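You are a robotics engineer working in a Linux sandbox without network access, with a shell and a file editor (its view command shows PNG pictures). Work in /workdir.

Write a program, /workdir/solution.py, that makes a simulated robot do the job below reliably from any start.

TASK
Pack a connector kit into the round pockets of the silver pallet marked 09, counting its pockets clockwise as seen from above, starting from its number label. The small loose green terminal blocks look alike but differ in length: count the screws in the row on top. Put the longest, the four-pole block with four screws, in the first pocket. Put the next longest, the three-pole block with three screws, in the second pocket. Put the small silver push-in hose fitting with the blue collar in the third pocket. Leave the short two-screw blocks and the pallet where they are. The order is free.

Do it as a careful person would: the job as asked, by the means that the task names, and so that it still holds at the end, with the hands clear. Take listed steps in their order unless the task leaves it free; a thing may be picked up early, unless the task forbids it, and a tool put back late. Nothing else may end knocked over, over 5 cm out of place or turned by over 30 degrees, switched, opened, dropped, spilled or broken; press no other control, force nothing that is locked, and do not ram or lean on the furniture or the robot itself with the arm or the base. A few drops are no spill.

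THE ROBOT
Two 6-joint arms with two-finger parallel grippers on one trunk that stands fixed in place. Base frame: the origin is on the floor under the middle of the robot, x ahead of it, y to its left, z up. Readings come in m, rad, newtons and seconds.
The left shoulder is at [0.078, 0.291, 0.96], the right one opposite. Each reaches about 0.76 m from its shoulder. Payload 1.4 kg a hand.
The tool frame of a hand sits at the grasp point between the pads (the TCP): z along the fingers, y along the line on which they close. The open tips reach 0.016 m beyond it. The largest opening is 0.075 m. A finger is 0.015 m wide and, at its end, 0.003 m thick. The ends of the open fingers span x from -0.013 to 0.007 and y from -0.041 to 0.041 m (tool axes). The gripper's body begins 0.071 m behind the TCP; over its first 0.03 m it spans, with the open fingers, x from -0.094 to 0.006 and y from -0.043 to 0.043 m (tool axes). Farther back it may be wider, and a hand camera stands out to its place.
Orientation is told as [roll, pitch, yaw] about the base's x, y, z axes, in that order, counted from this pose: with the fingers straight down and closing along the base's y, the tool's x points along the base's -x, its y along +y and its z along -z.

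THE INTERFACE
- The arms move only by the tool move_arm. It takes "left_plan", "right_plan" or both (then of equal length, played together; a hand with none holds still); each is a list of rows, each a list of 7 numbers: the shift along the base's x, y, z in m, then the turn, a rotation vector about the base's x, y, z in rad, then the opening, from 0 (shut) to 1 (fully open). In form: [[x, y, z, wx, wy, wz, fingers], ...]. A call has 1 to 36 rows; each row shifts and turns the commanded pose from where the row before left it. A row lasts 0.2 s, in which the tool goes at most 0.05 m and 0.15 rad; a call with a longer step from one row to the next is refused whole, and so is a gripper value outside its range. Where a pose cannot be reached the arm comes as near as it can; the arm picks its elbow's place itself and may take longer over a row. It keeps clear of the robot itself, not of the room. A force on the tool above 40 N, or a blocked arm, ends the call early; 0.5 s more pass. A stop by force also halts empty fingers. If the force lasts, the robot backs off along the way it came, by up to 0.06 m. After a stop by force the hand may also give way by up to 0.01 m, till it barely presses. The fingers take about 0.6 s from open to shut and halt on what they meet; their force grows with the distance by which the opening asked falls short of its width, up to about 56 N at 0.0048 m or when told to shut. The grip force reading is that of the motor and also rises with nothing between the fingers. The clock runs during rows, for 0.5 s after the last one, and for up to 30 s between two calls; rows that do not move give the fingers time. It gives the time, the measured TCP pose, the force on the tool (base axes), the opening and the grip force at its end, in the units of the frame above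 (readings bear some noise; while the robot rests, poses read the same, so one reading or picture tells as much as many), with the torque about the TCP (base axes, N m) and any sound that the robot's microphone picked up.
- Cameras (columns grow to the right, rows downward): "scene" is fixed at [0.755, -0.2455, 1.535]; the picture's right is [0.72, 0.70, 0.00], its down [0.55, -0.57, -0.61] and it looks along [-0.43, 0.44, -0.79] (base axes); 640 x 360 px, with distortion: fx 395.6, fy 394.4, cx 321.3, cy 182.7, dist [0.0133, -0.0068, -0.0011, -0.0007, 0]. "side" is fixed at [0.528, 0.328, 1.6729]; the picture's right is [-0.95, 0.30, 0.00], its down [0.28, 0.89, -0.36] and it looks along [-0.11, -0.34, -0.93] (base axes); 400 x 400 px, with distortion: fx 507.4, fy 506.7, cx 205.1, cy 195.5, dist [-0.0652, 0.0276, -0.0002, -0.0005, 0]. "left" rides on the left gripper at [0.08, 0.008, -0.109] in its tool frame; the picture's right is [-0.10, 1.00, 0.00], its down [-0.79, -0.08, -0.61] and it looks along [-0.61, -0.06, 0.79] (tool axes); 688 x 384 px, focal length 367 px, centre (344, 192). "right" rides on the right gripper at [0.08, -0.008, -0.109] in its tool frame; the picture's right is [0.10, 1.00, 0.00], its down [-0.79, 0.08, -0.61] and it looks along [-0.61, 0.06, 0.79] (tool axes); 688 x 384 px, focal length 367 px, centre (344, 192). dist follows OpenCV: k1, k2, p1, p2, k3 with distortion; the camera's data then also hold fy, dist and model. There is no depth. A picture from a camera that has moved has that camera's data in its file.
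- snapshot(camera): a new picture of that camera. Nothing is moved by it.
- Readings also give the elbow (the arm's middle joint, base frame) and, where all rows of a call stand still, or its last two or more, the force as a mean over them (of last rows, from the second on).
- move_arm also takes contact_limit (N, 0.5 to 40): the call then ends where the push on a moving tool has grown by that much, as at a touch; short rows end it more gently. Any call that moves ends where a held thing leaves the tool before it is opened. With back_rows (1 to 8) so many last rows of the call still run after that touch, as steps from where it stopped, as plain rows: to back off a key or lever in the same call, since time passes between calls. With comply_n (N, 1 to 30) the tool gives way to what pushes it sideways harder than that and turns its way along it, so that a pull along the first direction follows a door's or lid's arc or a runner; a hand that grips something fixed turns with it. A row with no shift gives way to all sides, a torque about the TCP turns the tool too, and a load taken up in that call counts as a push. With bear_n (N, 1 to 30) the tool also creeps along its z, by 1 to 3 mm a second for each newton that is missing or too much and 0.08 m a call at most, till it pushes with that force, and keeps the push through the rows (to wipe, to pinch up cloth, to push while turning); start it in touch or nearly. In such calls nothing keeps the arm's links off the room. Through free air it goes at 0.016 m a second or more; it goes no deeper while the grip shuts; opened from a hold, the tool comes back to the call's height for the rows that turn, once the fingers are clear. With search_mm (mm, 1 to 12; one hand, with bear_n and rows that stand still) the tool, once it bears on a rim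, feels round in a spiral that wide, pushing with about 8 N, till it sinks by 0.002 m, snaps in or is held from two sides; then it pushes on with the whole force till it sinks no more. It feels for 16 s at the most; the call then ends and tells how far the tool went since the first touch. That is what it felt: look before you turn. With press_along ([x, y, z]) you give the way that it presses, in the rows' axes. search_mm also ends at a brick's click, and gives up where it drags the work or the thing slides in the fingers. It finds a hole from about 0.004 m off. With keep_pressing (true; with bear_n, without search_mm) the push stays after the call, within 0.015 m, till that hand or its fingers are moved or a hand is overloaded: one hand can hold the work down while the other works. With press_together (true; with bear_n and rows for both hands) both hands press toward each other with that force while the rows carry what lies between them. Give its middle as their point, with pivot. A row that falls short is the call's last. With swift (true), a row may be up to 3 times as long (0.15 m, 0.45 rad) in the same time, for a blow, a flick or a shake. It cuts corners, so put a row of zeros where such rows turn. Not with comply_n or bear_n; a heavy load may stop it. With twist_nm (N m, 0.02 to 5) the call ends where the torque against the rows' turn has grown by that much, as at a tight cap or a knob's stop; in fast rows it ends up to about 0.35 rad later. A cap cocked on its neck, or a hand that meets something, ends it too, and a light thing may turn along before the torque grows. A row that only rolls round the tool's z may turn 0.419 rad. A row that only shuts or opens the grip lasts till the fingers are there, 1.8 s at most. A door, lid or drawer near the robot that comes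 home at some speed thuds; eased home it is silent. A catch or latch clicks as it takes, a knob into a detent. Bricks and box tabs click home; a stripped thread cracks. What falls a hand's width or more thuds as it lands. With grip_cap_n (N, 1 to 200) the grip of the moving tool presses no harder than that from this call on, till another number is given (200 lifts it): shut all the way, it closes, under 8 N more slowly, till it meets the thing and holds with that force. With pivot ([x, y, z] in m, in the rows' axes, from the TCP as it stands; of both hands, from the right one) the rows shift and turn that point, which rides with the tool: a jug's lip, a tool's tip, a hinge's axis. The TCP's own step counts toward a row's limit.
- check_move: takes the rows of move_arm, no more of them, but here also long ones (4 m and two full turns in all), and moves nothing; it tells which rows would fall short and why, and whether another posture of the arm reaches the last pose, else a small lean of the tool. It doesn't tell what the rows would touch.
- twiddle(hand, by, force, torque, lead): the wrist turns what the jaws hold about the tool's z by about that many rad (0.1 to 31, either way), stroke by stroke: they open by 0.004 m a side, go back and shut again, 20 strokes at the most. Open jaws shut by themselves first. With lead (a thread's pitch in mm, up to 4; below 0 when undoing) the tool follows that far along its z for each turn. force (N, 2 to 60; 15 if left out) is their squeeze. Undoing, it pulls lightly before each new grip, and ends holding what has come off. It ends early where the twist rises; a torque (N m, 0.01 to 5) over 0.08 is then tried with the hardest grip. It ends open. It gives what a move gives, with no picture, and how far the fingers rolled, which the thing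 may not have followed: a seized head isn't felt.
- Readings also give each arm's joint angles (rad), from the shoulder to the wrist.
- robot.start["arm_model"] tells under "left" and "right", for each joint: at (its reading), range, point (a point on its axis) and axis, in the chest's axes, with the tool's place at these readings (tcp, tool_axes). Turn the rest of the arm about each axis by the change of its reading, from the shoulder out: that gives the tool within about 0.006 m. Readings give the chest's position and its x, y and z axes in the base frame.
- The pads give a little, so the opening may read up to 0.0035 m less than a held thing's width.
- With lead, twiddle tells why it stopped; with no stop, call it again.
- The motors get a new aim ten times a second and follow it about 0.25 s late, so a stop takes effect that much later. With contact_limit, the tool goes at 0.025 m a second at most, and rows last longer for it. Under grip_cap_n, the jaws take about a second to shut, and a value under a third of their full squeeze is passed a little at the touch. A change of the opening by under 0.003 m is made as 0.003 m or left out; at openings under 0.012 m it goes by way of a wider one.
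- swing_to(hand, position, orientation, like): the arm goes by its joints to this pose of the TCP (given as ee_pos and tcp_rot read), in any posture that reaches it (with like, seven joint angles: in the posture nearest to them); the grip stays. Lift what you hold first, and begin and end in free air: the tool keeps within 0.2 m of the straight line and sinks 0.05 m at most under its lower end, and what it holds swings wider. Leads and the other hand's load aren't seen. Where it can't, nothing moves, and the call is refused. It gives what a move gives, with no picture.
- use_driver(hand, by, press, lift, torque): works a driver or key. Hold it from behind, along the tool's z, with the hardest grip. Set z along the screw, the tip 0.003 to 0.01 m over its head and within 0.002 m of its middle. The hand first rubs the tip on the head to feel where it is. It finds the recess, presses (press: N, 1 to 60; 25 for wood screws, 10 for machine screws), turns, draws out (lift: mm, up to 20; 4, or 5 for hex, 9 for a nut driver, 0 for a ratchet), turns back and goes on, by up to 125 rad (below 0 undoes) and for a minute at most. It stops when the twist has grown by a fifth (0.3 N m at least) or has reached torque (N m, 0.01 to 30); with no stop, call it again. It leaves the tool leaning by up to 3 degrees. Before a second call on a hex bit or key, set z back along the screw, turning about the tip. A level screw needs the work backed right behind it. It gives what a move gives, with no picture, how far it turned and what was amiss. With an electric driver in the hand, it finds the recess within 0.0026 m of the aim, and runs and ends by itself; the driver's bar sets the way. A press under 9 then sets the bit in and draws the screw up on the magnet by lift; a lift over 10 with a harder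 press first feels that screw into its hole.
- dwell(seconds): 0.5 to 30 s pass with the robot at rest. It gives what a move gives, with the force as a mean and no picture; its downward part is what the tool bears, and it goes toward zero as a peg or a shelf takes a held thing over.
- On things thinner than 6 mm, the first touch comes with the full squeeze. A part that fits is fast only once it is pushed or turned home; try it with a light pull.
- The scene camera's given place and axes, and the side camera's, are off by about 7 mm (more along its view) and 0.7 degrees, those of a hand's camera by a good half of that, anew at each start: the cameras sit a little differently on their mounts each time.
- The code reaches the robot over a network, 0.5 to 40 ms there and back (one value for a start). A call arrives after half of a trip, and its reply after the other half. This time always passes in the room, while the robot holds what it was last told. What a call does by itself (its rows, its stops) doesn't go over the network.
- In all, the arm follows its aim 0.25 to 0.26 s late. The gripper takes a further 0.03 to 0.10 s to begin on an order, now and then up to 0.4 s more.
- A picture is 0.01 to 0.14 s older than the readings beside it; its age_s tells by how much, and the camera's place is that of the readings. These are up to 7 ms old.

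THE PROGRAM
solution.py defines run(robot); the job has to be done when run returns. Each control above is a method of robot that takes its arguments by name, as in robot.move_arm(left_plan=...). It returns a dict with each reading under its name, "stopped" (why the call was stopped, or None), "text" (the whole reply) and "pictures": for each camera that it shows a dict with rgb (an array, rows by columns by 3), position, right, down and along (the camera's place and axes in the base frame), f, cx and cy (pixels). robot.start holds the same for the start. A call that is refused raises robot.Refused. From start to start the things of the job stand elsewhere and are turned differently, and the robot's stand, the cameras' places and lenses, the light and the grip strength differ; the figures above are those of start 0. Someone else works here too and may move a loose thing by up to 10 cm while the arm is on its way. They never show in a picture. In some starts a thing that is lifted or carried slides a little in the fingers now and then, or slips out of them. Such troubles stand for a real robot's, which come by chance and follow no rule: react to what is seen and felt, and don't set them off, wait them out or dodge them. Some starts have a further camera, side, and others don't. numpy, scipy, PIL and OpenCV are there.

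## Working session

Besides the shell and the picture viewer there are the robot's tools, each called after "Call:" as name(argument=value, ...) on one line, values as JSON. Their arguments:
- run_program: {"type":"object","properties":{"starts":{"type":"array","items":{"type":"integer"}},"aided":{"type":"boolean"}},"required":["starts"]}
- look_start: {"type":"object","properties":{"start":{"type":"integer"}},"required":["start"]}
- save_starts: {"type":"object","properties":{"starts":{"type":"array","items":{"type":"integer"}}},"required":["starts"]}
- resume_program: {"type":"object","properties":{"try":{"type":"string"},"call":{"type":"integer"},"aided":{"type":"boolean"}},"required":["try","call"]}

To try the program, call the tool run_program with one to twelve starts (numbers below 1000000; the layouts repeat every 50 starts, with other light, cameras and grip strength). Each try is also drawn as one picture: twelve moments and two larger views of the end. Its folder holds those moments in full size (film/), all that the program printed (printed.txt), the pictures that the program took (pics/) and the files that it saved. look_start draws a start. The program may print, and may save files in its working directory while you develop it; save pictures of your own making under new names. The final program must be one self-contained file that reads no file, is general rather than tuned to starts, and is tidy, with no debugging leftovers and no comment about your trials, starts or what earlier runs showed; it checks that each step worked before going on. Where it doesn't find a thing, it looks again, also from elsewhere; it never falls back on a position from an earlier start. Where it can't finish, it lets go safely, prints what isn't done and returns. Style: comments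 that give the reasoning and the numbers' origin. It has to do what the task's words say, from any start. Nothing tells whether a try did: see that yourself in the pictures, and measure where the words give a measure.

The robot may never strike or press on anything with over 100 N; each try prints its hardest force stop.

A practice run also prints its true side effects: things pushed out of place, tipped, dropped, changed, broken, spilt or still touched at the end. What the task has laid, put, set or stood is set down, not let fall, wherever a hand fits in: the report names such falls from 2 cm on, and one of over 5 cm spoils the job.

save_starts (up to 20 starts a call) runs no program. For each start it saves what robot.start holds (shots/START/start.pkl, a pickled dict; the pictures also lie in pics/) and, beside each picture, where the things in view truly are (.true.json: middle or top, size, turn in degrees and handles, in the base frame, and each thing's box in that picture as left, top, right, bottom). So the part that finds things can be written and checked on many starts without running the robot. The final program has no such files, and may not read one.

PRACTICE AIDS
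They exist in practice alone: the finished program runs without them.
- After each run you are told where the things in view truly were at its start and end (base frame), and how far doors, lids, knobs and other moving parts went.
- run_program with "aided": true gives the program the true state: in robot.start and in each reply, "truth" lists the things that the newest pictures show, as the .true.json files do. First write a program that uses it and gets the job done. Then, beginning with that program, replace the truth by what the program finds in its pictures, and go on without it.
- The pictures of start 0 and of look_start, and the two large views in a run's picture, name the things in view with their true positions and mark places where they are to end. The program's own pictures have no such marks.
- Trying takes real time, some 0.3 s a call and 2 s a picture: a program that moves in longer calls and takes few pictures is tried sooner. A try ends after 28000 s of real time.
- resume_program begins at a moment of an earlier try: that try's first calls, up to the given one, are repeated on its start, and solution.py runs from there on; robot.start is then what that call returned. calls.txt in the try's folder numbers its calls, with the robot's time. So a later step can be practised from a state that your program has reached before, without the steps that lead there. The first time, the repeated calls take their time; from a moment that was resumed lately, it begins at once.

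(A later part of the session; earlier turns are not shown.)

Call:
run_program(starts=[50,52,58,60,61,62,63,65,66,67,68,69], aided=true)

```text
start 50: the program ran to its end; ended at 198 s after 112 calls; force stops 0; side effects: none; picture: runs/020_start50/film.png
truly, at the start (base frame, m): four-pole terminal block middle [0.586, -0.06, 0.787], turned -90.0 degrees; front right pocket of pallet nine top [0.557, 0.212, 0.811], turned 73.0 degrees; three-pole terminal block middle [0.496, -0.04, 0.787], turned -90.0 degrees; front left pocket of pallet nine top [0.537, 0.145, 0.811], turned 73.0 degrees; push-in fitting middle [0.473, -0.078, 0.79], turned 90.0 degrees; rear left pocket of pallet nine top [0.423, 0.179, 0.811], turned 73.0 degrees; conveyor pallet middle [0.498, 0.196, 0.797], turned 73.0 degrees
truly, at the end (base frame, m): four-pole terminal block middle [0.554, 0.213, 0.818], turned -99.0 degrees; front right pocket of pallet nine top [0.557, 0.212, 0.811], turned 73.0 degrees; three-pole terminal block middle [0.536, 0.146, 0.818], turned -108.0 degrees; front left pocket of pallet nine top [0.537, 0.145, 0.811], turned 73.0 degrees; push-in fitting middle [0.424, 0.18, 0.821], turned 133.0 degrees; rear left pocket of pallet nine top [0.423, 0.179, 0.811], turned 73.0 degrees; conveyor pallet middle [0.498, 0.196, 0.797], turned 73.0 degrees; coil spring middle [0.694, -0.43, 0.792], turned -70.0 degrees
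The kit is packed.
VERDICT four 3.3/818 thre 0.9/818 push 0.4/821
t=197.6 calls=111 pics=34 cpu=10

start 52: the program ran to its end; ended at 251 s after 139 calls; force stops 0; side effects: none; picture: runs/020_start52/film.png
truly, at the start (base frame, m): four-pole terminal block middle [0.686, -0.11, 0.787], turned -90.0 degrees; front right pocket of pallet nine top [0.579, -0.01, 0.811], turned -50.0 degrees; three-pole terminal block middle [0.596, -0.09, 0.787], turned -90.0 degrees; front left pocket of pallet nine top [0.534, 0.044, 0.811], turned -50.0 degrees; push-in fitting middle [0.683, -0.227, 0.79], turned -75.0 degrees; rear left pocket of pallet nine top [0.625, 0.12, 0.811], turned -50.0 degrees; conveyor pallet middle [0.598, 0.049, 0.797], turned -50.0 degrees; two-pole terminal block middle [0.676, -0.18, 0.787], turned -90.0 degrees
truly, at the end (base frame, m): four-pole terminal block middle [0.578, -0.012, 0.818], turned -29.0 degrees; front right pocket of pallet nine top [0.579, -0.01, 0.811], turned -50.0 degrees; three-pole terminal block middle [0.533, 0.044, 0.818], turned -53.0 degrees; front left pocket of pallet nine top [0.534, 0.044, 0.811], turned -50.0 degrees; push-in fitting middle [0.628, 0.119, 0.821], turned -80.0 degrees; rear left pocket of pallet nine top [0.625, 0.12, 0.811], turned -50.0 degrees; conveyor pallet middle [0.598, 0.049, 0.797], turned -50.0 degrees
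The kit is packed.
VERDICT four 2.8/818 thre 1.6/818 push 2.9/821
t=250.6 calls=138 pics=38 cpu=14

start 58: the program ran to its end; ended at 239 s after 138 calls; force stops 0; side effects: none; picture: runs/020_start58/film.png
truly, at the start (base frame, m): four-pole terminal block middle [0.636, -0.01, 0.787], turned -90.0 degrees; front right pocket of pallet nine top [0.55, 0.262, 0.811], turned -174.0 degrees; three-pole terminal block middle [0.546, 0.01, 0.787], turned -90.0 degrees; front left pocket of pallet nine top [0.62, 0.269, 0.811], turned -174.0 degrees; push-in fitting middle [0.594, -0.187, 0.79], turned -25.0 degrees; rear left pocket of pallet nine top [0.632, 0.15, 0.811], turned -174.0 degrees; conveyor pallet middle [0.588, 0.213, 0.797], turned -174.0 degrees
truly, at the end (base frame, m): four-pole terminal block middle [0.547, 0.262, 0.818], turned -94.0 degrees; front right pocket of pallet nine top [0.55, 0.262, 0.811], turned -174.0 degrees; three-pole terminal block middle [0.617, 0.269, 0.818], turned -94.0 degrees; front left pocket of pallet nine top [0.62, 0.269, 0.811], turned -174.0 degrees; push-in fitting middle [0.628, 0.152, 0.821], turned -8.0 degrees; rear left pocket of pallet nine top [0.632, 0.15, 0.811], turned -174.0 degrees; conveyor pallet middle [0.588, 0.213, 0.797], turned -174.0 degrees
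The kit is packed.
VERDICT four 3.1/818 thre 2.2/818 push 3.8/821
t=238.5 calls=137 pics=40 cpu=16

start 60: the program ran to its end; ended at 204 s after 109 calls; force stops 0; side effects: none; picture: runs/020_start60/film.png
truly, at the start (base frame, m): four-pole terminal block middle [0.636, -0.06, 0.787], turned -90.0 degrees; front right pocket of pallet nine top [0.58, 0.133, 0.811], turned 110.0 degrees; three-pole terminal block middle [0.546, -0.04, 0.787], turned -90.0 degrees; front left pocket of pallet nine top [0.604, 0.067, 0.811], turned 110.0 degrees; push-in fitting middle [0.518, -0.088, 0.79], turned 61.0 degrees; rear left pocket of pallet nine top [0.492, 0.027, 0.811], turned 110.0 degrees; conveyor pallet middle [0.542, 0.084, 0.797], turned 110.0 degrees; two-pole terminal block middle [0.626, -0.13, 0.787], turned -90.0 degrees
truly, at the end (base frame, m): four-pole terminal block middle [0.577, 0.132, 0.818], turned -51.0 degrees; front right pocket of pallet nine top [0.58, 0.133, 0.811], turned 110.0 degrees; three-pole terminal block middle [0.601, 0.068, 0.818], turned -114.0 degrees; front left pocket of pallet nine top [0.604, 0.067, 0.811], turned 110.0 degrees; push-in fitting middle [0.493, 0.028, 0.821], turned 65.0 degrees; rear left pocket of pallet nine top [0.492, 0.027, 0.811], turned 110.0 degrees; conveyor pallet middle [0.542, 0.084, 0.797], turned 110.0 degrees
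The kit is packed.
VERDICT four 2.6/818 thre 2.5/818 push 1.6/821
t=204.1 calls=108 pics=32 cpu=10

start 61: the program ran to its end; ended at 259 s after 139 calls; force stops 0; side effects: none; picture: runs/020_start61/film.png
truly, at the start (base frame, m): four-pole terminal block middle [0.636, -0.06, 0.787], turned -90.0 degrees; front right pocket of pallet nine top [0.566, 0.193, 0.811], turned 114.0 degrees; three-pole terminal block middle [0.546, -0.04, 0.787], turned -90.0 degrees; front left pocket of pallet nine top [0.594, 0.129, 0.811], turned 114.0 degrees; push-in fitting middle [0.549, -0.16, 0.79], turned -108.0 degrees; rear left pocket of pallet nine top [0.484, 0.081, 0.811], turned 114.0 degrees; conveyor pallet middle [0.531, 0.142, 0.797], turned 114.0 degrees
truly, at the end (base frame, m): four-pole terminal block middle [0.562, 0.194, 0.819], turned -102.0 degrees; front right pocket of pallet nine top [0.566, 0.193, 0.811], turned 114.0 degrees; three-pole terminal block middle [0.592, 0.131, 0.818], turned -107.0 degrees; front left pocket of pallet nine top [0.594, 0.129, 0.811], turned 114.0 degrees; push-in fitting middle [0.486, 0.083, 0.821], turned -81.0 degrees; rear left pocket of pallet nine top [0.484, 0.081, 0.811], turned 114.0 degrees; conveyor pallet middle [0.531, 0.142, 0.797], turned 114.0 degrees
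The kit is packed.
VERDICT four 3.2/819 thre 2.0/818 push 1.8/821
t=259.1 calls=138 pics=39 cpu=13

start 62: the program ran to its end; ended at 222 s after 117 calls; force stops 0; side effects: none; picture: runs/020_start62/film.png
truly, at the start (base frame, m): four-pole terminal block middle [0.686, -0.06, 0.787], turned -90.0 degrees; front right pocket of pallet nine top [0.57, 0.143, 0.811], turned -84.0 degrees; three-pole terminal block middle [0.596, -0.04, 0.787], turned -90.0 degrees; front left pocket of pallet nine top [0.563, 0.213, 0.811], turned -84.0 degrees; push-in fitting middle [0.482, -0.11, 0.79], turned 89.0 degrees; rear left pocket of pallet nine top [0.682, 0.225, 0.811], turned -84.0 degrees; conveyor pallet middle [0.619, 0.181, 0.797], turned -84.0 degrees
truly, at the end (base frame, m): four-pole terminal block middle [0.568, 0.141, 0.818], turned -49.0 degrees; front right pocket of pallet nine top [0.57, 0.143, 0.811], turned -84.0 degrees; three-pole terminal block middle [0.56, 0.213, 0.818], turned -98.0 degrees; front left pocket of pallet nine top [0.563, 0.213, 0.811], turned -84.0 degrees; push-in fitting middle [0.68, 0.226, 0.821], turned 144.0 degrees; rear left pocket of pallet nine top [0.682, 0.225, 0.811], turned -84.0 degrees; conveyor pallet middle [0.619, 0.181, 0.797], turned -84.0 degrees
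The kit is packed.
VERDICT four 3.4/818 thre 3.6/818 push 1.9/821
t=222.3 calls=116 pics=34 cpu=12

start 63: the program ran to its end; ended at 313 s after 162 calls; force stops 0; side effects: none; picture: runs/020_start63/film.png
truly, at the start (base frame, m): four-pole terminal block middle [0.686, -0.06, 0.787], turned -90.0 degrees; front right pocket of pallet nine top [0.681, 0.271, 0.811], turned 104.0 degrees; three-pole terminal block middle [0.596, -0.04, 0.787], turned -90.0 degrees; front left pocket of pallet nine top [0.698, 0.203, 0.811], turned 104.0 degrees; push-in fitting middle [0.575, -0.248, 0.79], turned 125.0 degrees; rear left pocket of pallet nine top [0.583, 0.175, 0.811], turned 104.0 degrees; conveyor pallet middle [0.639, 0.227, 0.797], turned 104.0 degrees
truly, at the end (base frame, m): four-pole terminal block middle [0.681, 0.272, 0.818], turned -92.0 degrees; front right pocket of pallet nine top [0.681, 0.271, 0.811], turned 104.0 degrees; three-pole terminal block middle [0.695, 0.202, 0.818], turned -98.0 degrees; front left pocket of pallet nine top [0.698, 0.203, 0.811], turned 104.0 degrees; push-in fitting middle [0.585, 0.175, 0.821], turned 150.0 degrees; rear left pocket of pallet nine top [0.583, 0.175, 0.811], turned 104.0 degrees; conveyor pallet middle [0.639, 0.227, 0.797], turned 104.0 degrees
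The kit is packed.
VERDICT four 0.7/818 thre 3.7/818 push 1.6/821
t=312.7 calls=161 pics=43 cpu=19

start 65: the program ran to its end; ended at 264 s after 142 calls; force stops 0; side effects: none; picture: runs/020_start65/film.png
truly, at the start (base frame, m): four-pole terminal block middle [0.686, -0.01, 0.787], turned -90.0 degrees; front right pocket of pallet nine top [0.65, 0.215, 0.811], turned 71.0 degrees; three-pole terminal block middle [0.596, 0.01, 0.787], turned -90.0 degrees; front left pocket of pallet nine top [0.627, 0.149, 0.811], turned 71.0 degrees; push-in fitting middle [0.676, -0.106, 0.79], turned -175.0 degrees; rear left pocket of pallet nine top [0.514, 0.187, 0.811], turned 71.0 degrees; conveyor pallet middle [0.59, 0.2, 0.797], turned 71.0 degrees
truly, at the end (base frame, m): four-pole terminal block middle [0.651, 0.215, 0.818], turned -98.0 degrees; front right pocket of pallet nine top [0.65, 0.215, 0.811], turned 71.0 degrees; three-pole terminal block middle [0.625, 0.149, 0.818], turned -103.0 degrees; front left pocket of pallet nine top [0.627, 0.149, 0.811], turned 71.0 degrees; push-in fitting middle [0.514, 0.187, 0.821], turned -161.0 degrees; rear left pocket of pallet nine top [0.514, 0.187, 0.811], turned 71.0 degrees; conveyor pallet middle [0.59, 0.2, 0.797], turned 71.0 degrees
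The kit is packed.
VERDICT four 1.5/818 thre 2.2/818 push 1.2/821
t=264.4 calls=141 pics=39 cpu=23

start 66: the program ran to its end; ended at 191 s after 112 calls; force stops 0; side effects: none; picture: runs/020_start66/film.png
truly, at the start (base frame, m): four-pole terminal block middle [0.636, -0.11, 0.787], turned -90.0 degrees; front right pocket of pallet nine top [0.66, 0.021, 0.811], turned 12.0 degrees; three-pole terminal block middle [0.546, -0.09, 0.787], turned -90.0 degrees; front left pocket of pallet nine top [0.591, 0.006, 0.811], turned 12.0 degrees; push-in fitting middle [0.441, -0.112, 0.79], turned -100.0 degrees; rear left pocket of pallet nine top [0.566, 0.123, 0.811], turned 12.0 degrees; conveyor pallet middle [0.616, 0.065, 0.797], turned 12.0 degrees; two-pole terminal block middle [0.626, -0.18, 0.787], turned -90.0 degrees
truly, at the end (base frame, m): four-pole terminal block middle [0.66, 0.024, 0.818], turned -61.0 degrees; front right pocket of pallet nine top [0.66, 0.021, 0.811], turned 12.0 degrees; three-pole terminal block middle [0.588, 0.006, 0.818], turned -59.0 degrees; front left pocket of pallet nine top [0.591, 0.006, 0.811], turned 12.0 degrees; push-in fitting middle [0.568, 0.124, 0.821], turned -72.0 degrees; rear left pocket of pallet nine top [0.566, 0.123, 0.811], turned 12.0 degrees; conveyor pallet middle [0.616, 0.065, 0.797], turned 12.0 degrees
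The kit is packed.
VERDICT four 3.2/818 thre 2.9/818 push 2.4/821
t=190.6 calls=111 pics=33 cpu=12

start 67: the program ran to its end; ended at 265 s after 139 calls; force stops 0; side effects: none; picture: runs/020_start67/film.png
truly, at the start (base frame, m): four-pole terminal block middle [0.686, -0.06, 0.787], turned -90.0 degrees; front right pocket of pallet nine top [0.653, 0.245, 0.811], turned 180.0 degrees; three-pole terminal block middle [0.596, -0.04, 0.787], turned -90.0 degrees; front left pocket of pallet nine top [0.723, 0.244, 0.811], turned 180.0 degrees; push-in fitting middle [0.577, -0.168, 0.79], turned 153.0 degrees; rear left pocket of pallet nine top [0.723, 0.125, 0.811], turned 180.0 degrees; conveyor pallet middle [0.686, 0.192, 0.797], turned 180.0 degrees
truly, at the end (base frame, m): four-pole terminal block middle [0.65, 0.247, 0.818], turned -95.0 degrees; front right pocket of pallet nine top [0.653, 0.245, 0.811], turned 180.0 degrees; three-pole terminal block middle [0.719, 0.247, 0.818], turned -94.0 degrees; front left pocket of pallet nine top [0.723, 0.244, 0.811], turned 180.0 degrees; push-in fitting middle [0.722, 0.127, 0.821], turned -180.0 degrees; rear left pocket of pallet nine top [0.723, 0.125, 0.811], turned 180.0 degrees; conveyor pallet middle [0.686, 0.192, 0.797], turned 180.0 degrees
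The kit is packed.
VERDICT four 4.5/818 thre 4.9/818 push 1.7/821
t=264.6 calls=138 pics=40 cpu=24

start 68: the program ran to its end; ended at 216 s after 115 calls; force stops 0; side effects: none; picture: runs/020_start68/film.png
truly, at the start (base frame, m): four-pole terminal block middle [0.636, -0.06, 0.787], turned -90.0 degrees; front right pocket of pallet nine top [0.476, 0.19, 0.811], turned -169.0 degrees; three-pole terminal block middle [0.546, -0.04, 0.787], turned -90.0 degrees; front left pocket of pallet nine top [0.544, 0.203, 0.811], turned -169.0 degrees; push-in fitting middle [0.551, -0.168, 0.79], turned 178.0 degrees; rear left pocket of pallet nine top [0.566, 0.086, 0.811], turned -169.0 degrees; conveyor pallet middle [0.518, 0.145, 0.797], turned -169.0 degrees; two-pole terminal block middle [0.626, -0.13, 0.787], turned -90.0 degrees
truly, at the end (base frame, m): four-pole terminal block middle [0.476, 0.19, 0.818], turned -41.0 degrees; front right pocket of pallet nine top [0.476, 0.19, 0.811], turned -169.0 degrees; three-pole terminal block middle [0.542, 0.204, 0.818], turned -101.0 degrees; front left pocket of pallet nine top [0.544, 0.203, 0.811], turned -169.0 degrees; push-in fitting middle [0.569, 0.088, 0.821], turned -160.0 degrees; rear left pocket of pallet nine top [0.566, 0.086, 0.811], turned -169.0 degrees; conveyor pallet middle [0.518, 0.145, 0.797], turned -169.0 degrees
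The kit is packed.
VERDICT four 0.3/818 thre 2.4/818 push 2.5/821
t=215.8 calls=114 pics=33 cpu=10

start 69: the program ran to its end; ended at 322 s after 153 calls; force stops 0; side effects: none; picture: runs/020_start69/film.png
truly, at the start (base frame, m): four-pole terminal block middle [0.686, -0.06, 0.787], turned -90.0 degrees; front right pocket of pallet nine top [0.546, 0.195, 0.811], turned 170.0 degrees; three-pole terminal block middle [0.596, -0.04, 0.787], turned -90.0 degrees; front left pocket of pallet nine top [0.615, 0.182, 0.811], turned 170.0 degrees; push-in fitting middle [0.573, -0.187, 0.79], turned -93.0 degrees; rear left pocket of pallet nine top [0.594, 0.065, 0.811], turned 170.0 degrees; conveyor pallet middle [0.569, 0.137, 0.797], turned 170.0 degrees
truly, at the end (base frame, m): four-pole terminal block middle [0.544, 0.195, 0.818], turned -102.0 degrees; front right pocket of pallet nine top [0.546, 0.195, 0.811], turned 170.0 degrees; three-pole terminal block middle [0.626, 0.18, 0.82], turned -94.0 degrees; front left pocket of pallet nine top [0.615, 0.182, 0.811], turned 170.0 degrees; push-in fitting middle [0.597, 0.068, 0.821], turned -70.0 degrees; rear left pocket of pallet nine top [0.594, 0.065, 0.811], turned 170.0 degrees; conveyor pallet middle [0.569, 0.137, 0.797], turned 170.0 degrees
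The kit is packed.
VERDICT four 2.1/818 thre 11.9/820 push 4.4/821
t=321.9 calls=152 pics=44 cpu=43
```

```bash
cd /workdir && cat mc/out.txt; grep -n -B32 -A3 "pocket three" runs/020_start69/log.txt | grep -v "PLAN" | cut -c1-170 | sed 's/four\[[^]]*\]//; s/push\[.*//' | head -48;  grep "pocket " runs/020_start69/log.txt
```

```text
1200 slides 11 none 3 cpu [ 0.2  2.   8.4 63. ]
13 8 four- [770.7 -21.6  -3.4] local [-271.   -74.9] r0.763 57.2s
13 19 four- [775.7 -49.4  -6.2] local [-299.3  -73.1] r0.758 57.4s
13 29 four- [772.2 -26.8  -3.8] local [-276.5  -75.2] r0.763 63.0s
86- 102.1  seen thr(603,-29,0°,0,d25) fou(695,-47,0°,0,d33) | kept two(676,-117,0°,0,d33)
87- 102.1  part True s=0.4 e=0.19 n=24 bias=-0.3 thr(603,-29,1°,0,d25) rel [ 83.3   8.7 100.1]
88- 105.3 l to [569.7  -0.1 846.3 -51.2  36.    0. ] err [ 0.9 -0.9  1.   0.2 -0.   0.2]
89- 105.3 SNAP 55 left  thre[596. -40. 787.] 
90- 105.3  part True s=1.7 e=0.17 n=24 bias=0.3 thr(601,-29,0°,0,d25) rel [40.2  5.5 66.8]
92- 108.3 l gap 34.8 -> 35.1 z 843.1
93- 111.3 l to [594.6 -28.1 829.1  -4.6  42.    0. ] err [ 0.2 -0.3  0.1 -0.2 -0.1 -0.1]
94- 111.3 SNAP 58 left  thre[596. -40. 787.] 
95- 111.3  part True s=0.6 e=0.16 n=24 bias=-0.3 thr(601,-29,1°,0,d25) rel [ 5.3  0.3 49.3]
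96- 112.8 l   app [594.7 -28.2 817.1] err [ 0.4 -0.5  1.6]
97- 112.8 SNAP 60 left  thre[596. -40. 787.] 
98- 112.8  part True s=0.8 e=0.18 n=24 bias=-0.3 thr(601,-29,1°,0,d25) rel [ 5.1  0.4 38.7]
99- 114.4 l   app [594.9 -28.2 808.1] err [-0.6 -0.   2. ]
100- 114.4 SNAP 62 left  thre[596. -40. 787.] 
101- 114.4  part True s=0.9 e=0.13 n=24 bias=-0.4 thr(601,-29,2°,0,d25) rel [ 5.8  0.  30.4]
102- 115.8 l   app [595.  -28.2 802.1] err [-2.   0.5 -3.5]
103- 117.0 l   LOW [595.  -28.2 801.1] err [-1.8  0.  -1.7] [-1.4 -0.6  0.3]
104- 119.1 l gap 0.0 -> 14.5 z 799.6
105- 120.8 l to [594.3 -28.7 813.6  -4.6  41.7   0.2] err [ 1.8 -1.1  3.6 -0.   0.1  0. ]
106- 125.9 l to [604.4 196.3 848.4 -10.8  42.    0. ] err [-1.7 -0.1 -5.   0.1 -0.6  0.1]
107- 125.9 SNAP 68 left  thre[611. 182. 832.] 
108- 125.9  pallet True 56/76 s=2.8 [568.3 141.9 171.3]
109- 127.3 l   app [604.  196.6 840.4] err [0.3 0.3 3.6]
110- 128.8 l   app [604.  196.6 834.4] err [2.8 0.8 9. ]
111- 130.5 l   app [604.  196.6 829.4] err [1.1 0.9 3. ]
112- 131.6 l   LOW [604.  196.6 830.4] err [0.8 0.8 2. ] [-0.  1.  0.]
113- 132.9 l gap 24.8 -> 24.6 z 832.1
114- 135.5 l to [604.7 197.4 860.1 -10.8  42.9   0. ] err [ 0.6 -0.1 -2.9 -0.  -0.5 -0.1]
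115- 138.2 l to [577.5 193.5 896.6 -10.8  21.    0. ] err [ 0.2  0.3  0.1  0.2 -0.   0.2]
116- 140.5 SNAP 77 left  thre[626. 180. 820.] 
117- 140.5  pallet True 51/51 s=0.7 [568.3 141.9 171.3]
118: 140.5  pocket three-pole block 10.0
119- 140.5  seen | kept two(676,-117,0°,0,d33) fou(695,-47,0°,0,d33)
121- 148.0 l to [ 300.   470.  1000.    34.4   11.5    0. ] err [ 0.8 -0.2  1.2 -0.2  0.2  0.2]
--
207- 279.7 l to [521.8 -15.2 830.1  -1.3  26.    0. ] err [ 0.4 -0.4  0.8 -0.1  0.1 -0.1]
208- 279.7 SNAP 125 left  thre[626. 180. 820.] 
209- 279.7  part True s=1.2 e=0.20 n=24 bias=-0.3 fou(526,-15,-1°,0,d19) rel [ 2.9  0.7 50.6]
210- 281.5 l   app [521.9 -14.9 818.1] err [-0.5 -0.7  1. ]
211- 281.5 SNAP 127 left  thre[626. 180. 820.] 
212- 281.5  part True s=0.7 e=0.18 n=24 bias=-0.4 fou(526,-15,-1°,0,d19) rel [ 3.8  0.6 39.1]
213- 283.1 l   app [522.1 -14.9 809.1] err [-0.8 -0.5  0.6]
214- 283.1 SNAP 129 left  thre[626. 180. 820.] 
215- 283.1  part True s=0.6 e=0.16 n=24 bias=-0.4 fou(526,-15,-1°,0,d19) rel [ 4.2  0.5 29.8]
216- 284.5 l   app [522.2 -14.9 803.1] err [-0.2 -0.8  0.1]
217- 285.6 l   LOW [522.2 -14.9 802.1] err [-0.4 -1.   1.2] [-0.6  0.  -0.1]
218- 287.8 l gap 0.0 -> 19.5 z 802.2
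219- 289.5 l to [522.2 -15.5 816.2  -1.3  26.    0. ] err [ 1.1 -0.9  1.5 -0.1 -0.  -0. ]
  87.3  pocket fitting 5.3
 140.5  pocket three-pole block 10.0
 309.9  pocket four-pole block 1.1
 312.1  pocket fitting 4.9
 312.1  pocket three-pole block None
 312.1  pocket four-pole block None
 314.2  pocket three-pole block 10.0
 316.3  pocket four-pole block 1.0
```

```bash
cd /workdir && wc -l src/*.py && cat build.sh && cat src/a_geom.py src/b_things.py
```

```text
  119 src/a_geom.py
  128 src/b_things.py
  152 src/c_belief.py
  362 src/d_vision.py
  167 src/e_arm.py
  145 src/f_world.py
  189 src/g_plan.py
  396 src/h_job.py
   75 src/z_dev.py
 1733 total
#!/bin/sh
cd /workdir
cat src/[a-h]_*.py > lib.py
if [ "$1" = final ]; then cp lib.py solution.py; else cat lib.py src/z_dev.py $1 > solution.py; fi
python3 -c "import solution"
import contextlib
import copy
import itertools
from dataclasses import dataclass, replace

import cv2
import numpy as np
from scipy.linalg import block_diag
from scipy.ndimage import map_coordinates
from scipy.spatial.transform import Rotation

# ------------------------------------------------------------------ the robot
# Lengths in m, angles in rad, base frame unless said otherwise.

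HANDS = ("left", "right")
SIDE = {"left": 1.0, "right": -1.0}
UP = np.array([0.0, 0.0, 1.0])
DOWN = np.diag([-1.0, 1.0, -1.0])  # tool axes at roll = pitch = yaw = 0
FULL_GAP = 0.075

# Link sizes, read off robot.start["arm_model"]; both arms are alike.
SHOULDER_OUT, UPPER_ARM, WRIST_LINK = 0.020, 0.264, 0.074
FOREARM = np.array([-0.060, 0.0, 0.245])
WRIST_TO_TCP = np.array([0.044, 0.0, 0.1663])
FOREARM_LENGTH = np.linalg.norm(FOREARM)
STRAIGHT_ELBOW = np.arctan2(-FOREARM[0], FOREARM[2])
# Joint ranges less a margin for the servos' lag. The elbow stays 0.27 rad
# short of straight, where the arm could no longer correct its reach.
JOINT_LOW = np.array([-1.6, -1.3, STRAIGHT_ELBOW + 0.27, -1.45, -1.2, -1.95])
JOINT_HIGH = np.array([1.6, 1.95, 2.75, 1.48, 1.2, 1.95])


def turn(vector):
    return cv2.Rodrigues(np.asarray(vector, float))[0]


def rotvec(matrix):
    return Rotation.from_matrix(matrix).as_rotvec()


def rot_x(angle):
    c, s = np.cos(angle), np.sin(angle)
    return np.array([[1, 0, 0], [0, c, -s], [0, s, c]])


def rot_y(angle):
    c, s = np.cos(angle), np.sin(angle)
    return np.array([[c, 0, s], [0, 1, 0], [-s, 0, c]])


def rot_z(angle):
    c, s = np.cos(angle), np.sin(angle)
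    return np.array([[c, -s, 0], [s, c, 0], [0, 0, 1]])


def wrap(angle, period=2 * np.pi):
    return (angle + period / 2) % period - period / 2


def tool_axes(yaw, pitch, bank=0.0):
    """Fingers leaning forward by pitch toward the heading yaw; without bank, they close level."""
    return rot_z(yaw) @ rot_x(bank) @ rot_y(-pitch) @ DOWN


def arm_root(hand):
    return np.array([0.06, 0.3 * SIDE[hand], 0.96])


def heading(hand, point):
    away = np.asarray(point)[:2] - arm_root(hand)[:2]
    return np.arctan2(away[1], away[0])


def reach(hand, point):
    return np.linalg.norm(np.asarray(point)[:2] - arm_root(hand)[:2])


def nearer_hand(point):
    return min(HANDS, key=lambda hand: reach(hand, point))


def forward(hand, q):
    """TCP and tool axes for the angles base, shoulder, elbow, wrist pitch, yaw, roll."""
    base = rot_z(q[0])
    upper = base @ rot_y(q[1])
    lower = upper @ rot_y(q[2])
    wrist = lower @ rot_y(q[3])
    axes = wrist @ rot_x(-q[4]) @ rot_z(q[5])
    point = (arm_root(hand) + SHOULDER_OUT * base[:, 0] + UPPER_ARM * upper[:, 2]
             + lower @ FOREARM + WRIST_LINK * wrist[:, 2] + axes @ WRIST_TO_TCP)
    return point, axes


def inverse(hand, point, axes, least_elbow=STRAIGHT_ELBOW):
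    """Closed-form inverse of forward(). Beyond reach, the wrist falls short toward the shoulder."""
    wrist = point - axes @ WRIST_TO_TCP - arm_root(hand)
    base = np.arctan2(wrist[1], wrist[0])
    local = rot_z(-base) @ axes
    lean = np.arctan2(local[0, 2], local[2, 2]) % (2 * np.pi)
    out = np.hypot(wrist[0], wrist[1]) - SHOULDER_OUT - WRIST_LINK * np.sin(lean)
    up = wrist[2] - WRIST_LINK * np.cos(lean)
    cosine = (out**2 + up**2 - UPPER_ARM**2 - FOREARM_LENGTH**2) / (2 * UPPER_ARM * FOREARM_LENGTH)
    bend = max(np.arccos(np.clip(cosine, -1, 1)), least_elbow - STRAIGHT_ELBOW)
    shoulder = np.arctan2(out, up) - np.arctan2(FOREARM_LENGTH * np.sin(bend),
                                                UPPER_ARM + FOREARM_LENGTH * np.cos(bend))
    elbow = bend + STRAIGHT_ELBOW
    yaw = np.arcsin(np.clip(local[1, 2], -1, 1))
    rest = (rot_y(lean) @ rot_x(-yaw)).T @ local
    return np.array([base, shoulder, elbow, lean - shoulder - elbow, yaw, np.arctan2(rest[1, 0], rest[0, 0])])


def nominal_mount(hand):
    """The hand camera's place and axes (right, down, along) in the tool frame, as specified."""
    s = SIDE[hand]
    axes = [[-0.0975 * s, -0.7870, -0.6092], [0.9952, -0.0771 * s, -0.0597 * s], [0, -0.6121, 0.7908]]
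    return np.array([0.080, 0.008 * s, -0.110]), Rotation.from_matrix(axes).as_matrix()


MOUNT = {hand: nominal_mount(hand) for hand in HANDS}


# ----------------------------------------------------------------- the things
# Sizes were measured in calibrated pictures of the hand cameras.

BENCH_Z, BASE_TOP, PALLET_TOP, POCKET_FLOOR = 0.780, 0.800, 0.815, 0.811
WORK_AREA = np.array([[0.30, -0.45], [0.85, 0.45]])  # what the arms reach of the bench

# Pallet frame: origin amid the four pockets, x toward the number label. Seen
# from above, clockwise leads from +x to -y, which gives the pockets' order.
POCKETS = np.array([[1, -1], [-1, -1], [-1, 1], [1, 1]]) * [0.0348, 0.0592]
POCKET_RADIUS = 0.021
LABEL = np.array([[0.046, -0.017], [0.054, 0.023]])  # corners of the print on the label
TOP_PLATE = np.array([0.058, 0.085])  # half sizes
PALLET_BASE = np.array([[-0.064, -0.101], [0.068, 0.086]])  # corners of the black base

POLE_PITCH, BLOCK_DEPTH, BLOCK_HEIGHT = 0.00508, 0.0135, 0.014  # the green body, without pins
PINS = 0.0045  # what pins and screw heads add to the depth
SCREW_ROW = 0.0018  # the row on top lies this far off the middle
FITTING_LENGTH, FITTING_RADIUS, COLLAR_RADIUS, COLLAR_LENGTH = 0.020, 0.0062, 0.0055, 0.003

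KIT = {"four-pole block": 0, "three-pole block": 1, "fitting": 2}  # and the index of its pocket


def place_points(points, pose, floor=0.0):
    """Points of a thing that stands at pose (x, y, yaw) on that floor."""
    return points @ rot_z(pose[2]).T + [pose[0], pose[1], floor]


def seen_from(pose, xy):
    """Bench positions in the frame of a thing at pose (x, y, yaw)."""
    return (np.asarray(xy)[..., :2] - pose[:2]) @ rot_z(pose[2])[:2, :2]


def circle(radius, count):
    angle = np.arange(count) * 2 * np.pi / count
    return radius * np.c_[np.cos(angle), np.sin(angle), np.zeros(count)]


def box(low, high):
    return np.array(list(itertools.product(*zip(low, high))), float)


@dataclass(frozen=True, eq=False)
class Shape:
    """One way for a part to rest. Its origin lies on the floor, under its middle."""
    name: str
    colour: str
    painted: np.ndarray  # corners of the coloured body
    size: tuple  # along x, y, z; it is best gripped across y
    poles: int = 0  # screws that show on top
    fallen: bool = False

    @property
    def radius(self):
        return np.hypot(*self.size[:2]) / 2


def all_shapes():
    shapes = []
    for poles, name in ((2, "two-pole block"), (3, "three-pole block"), (4, "four-pole block")):
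        length = poles * POLE_PITCH
        x, y = BLOCK_DEPTH / 2, length / 2
        # On the side away from the pins, the last 4.5 mm are undercut by 4 mm.
        flat = np.vstack([box([-x, -y, 0], [x - 0.0045, y, BLOCK_HEIGHT]),
                          box([-x, -y, 0.004], [x, y, BLOCK_HEIGHT])])
        shapes.append(Shape(name, "green", flat, (BLOCK_DEPTH + PINS, length, BLOCK_HEIGHT), poles))
        for size in ((BLOCK_HEIGHT, length, BLOCK_DEPTH), (BLOCK_DEPTH, BLOCK_HEIGHT, length)):
            corners = box([-size[0] / 2, -size[1] / 2, 0], [size[0] / 2, size[1] / 2, size[2]])
            shapes.append(Shape(name, "green", corners, size, fallen=True))
    width = 2 * FITTING_RADIUS
    collar = np.vstack([circle(COLLAR_RADIUS, 24) + UP * (FITTING_LENGTH - back) for back in (0, COLLAR_LENGTH)])
    lying = (collar - UP * FITTING_LENGTH / 2) @ rot_y(np.pi / 2).T + UP * FITTING_RADIUS
    shapes.append(Shape("fitting", "blue", collar, (width, width, FITTING_LENGTH)))
    shapes.append(Shape("fitting", "blue", lying, (FITTING_LENGTH, width, width), fallen=True))
    return shapes


SHAPES = all_shapes()


@dataclass(eq=False)
class Part:
    """A loose part as last seen."""
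    shape: Shape
    pose: np.ndarray  # x, y, yaw
    floor: float
    distance: float  # of the camera that saw it
    whole: bool  # nothing hid it
    lead: float = 0.0  # px by which it fits better than any part of another name

    @property
    def place(self):
        return np.r_[self.pose[:2], self.floor]

    @property
    def middle(self):
        return self.place + UP * self.shape.size[2] / 2

    @property
    def is_sure(self):
        """From 0.3 m a pole is 6 px long; a wrong count then leads by under 0.3 px, a right one by about 1."""
        return self.whole and self.distance < 0.3 and self.lead > 0.35

    @property
    def doubt(self):
        """Ranks sightings, the best first."""
        return not self.is_sure, not self.whole, self.distance

    @property
    def is_round(self):
        return self.shape.name == "fitting" and not self.shape.fallen


# A finger's silhouette in the tool frame, in mm, with y counted from the pad:
# down the outer edge on the camera's side, round the tip, up the inner back edge.
FINGER_EDGE = 1e-3 * np.array([
    [5.5, 23.2, -50.5], [5.5, 20.5, -43.5], [5.5, 17.5, -36.5], [5.5, 14.5, -29.5], [5.5, 11.5, -22.5],
    [5.5, 8.9, -16.5], [5.5, 6.9, -10.5], [5.5, 6.0, -5.5], [5.5, 5.1, -0.5], [5.5, 4.2, 4.5],
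    [5.5, 3.4, 8.5], [5.5, 2.8, 12.0], [5.5, 1.0, 13.3], [-7.1, -0.1, 12.0], [-9.9, -0.2, 8.5],
    [-13.2, -0.2, 4.5], [-17.4, -0.2, -0.5], [-21.7, 0.0, -5.5], [-26.3, 0.3, -10.5],
    [-31.8, 0.7, -16.5], [-37.3, 1.1, -22.5], [-43.7, 1.6, -29.5]])
FINGER_TIP = 12  # index of the tip in FINGER_EDGE


def both_fingers(points, gap):
    points = points + [0, gap / 2, 0]
    return np.array([points, points * [1, -1, 1]])
```

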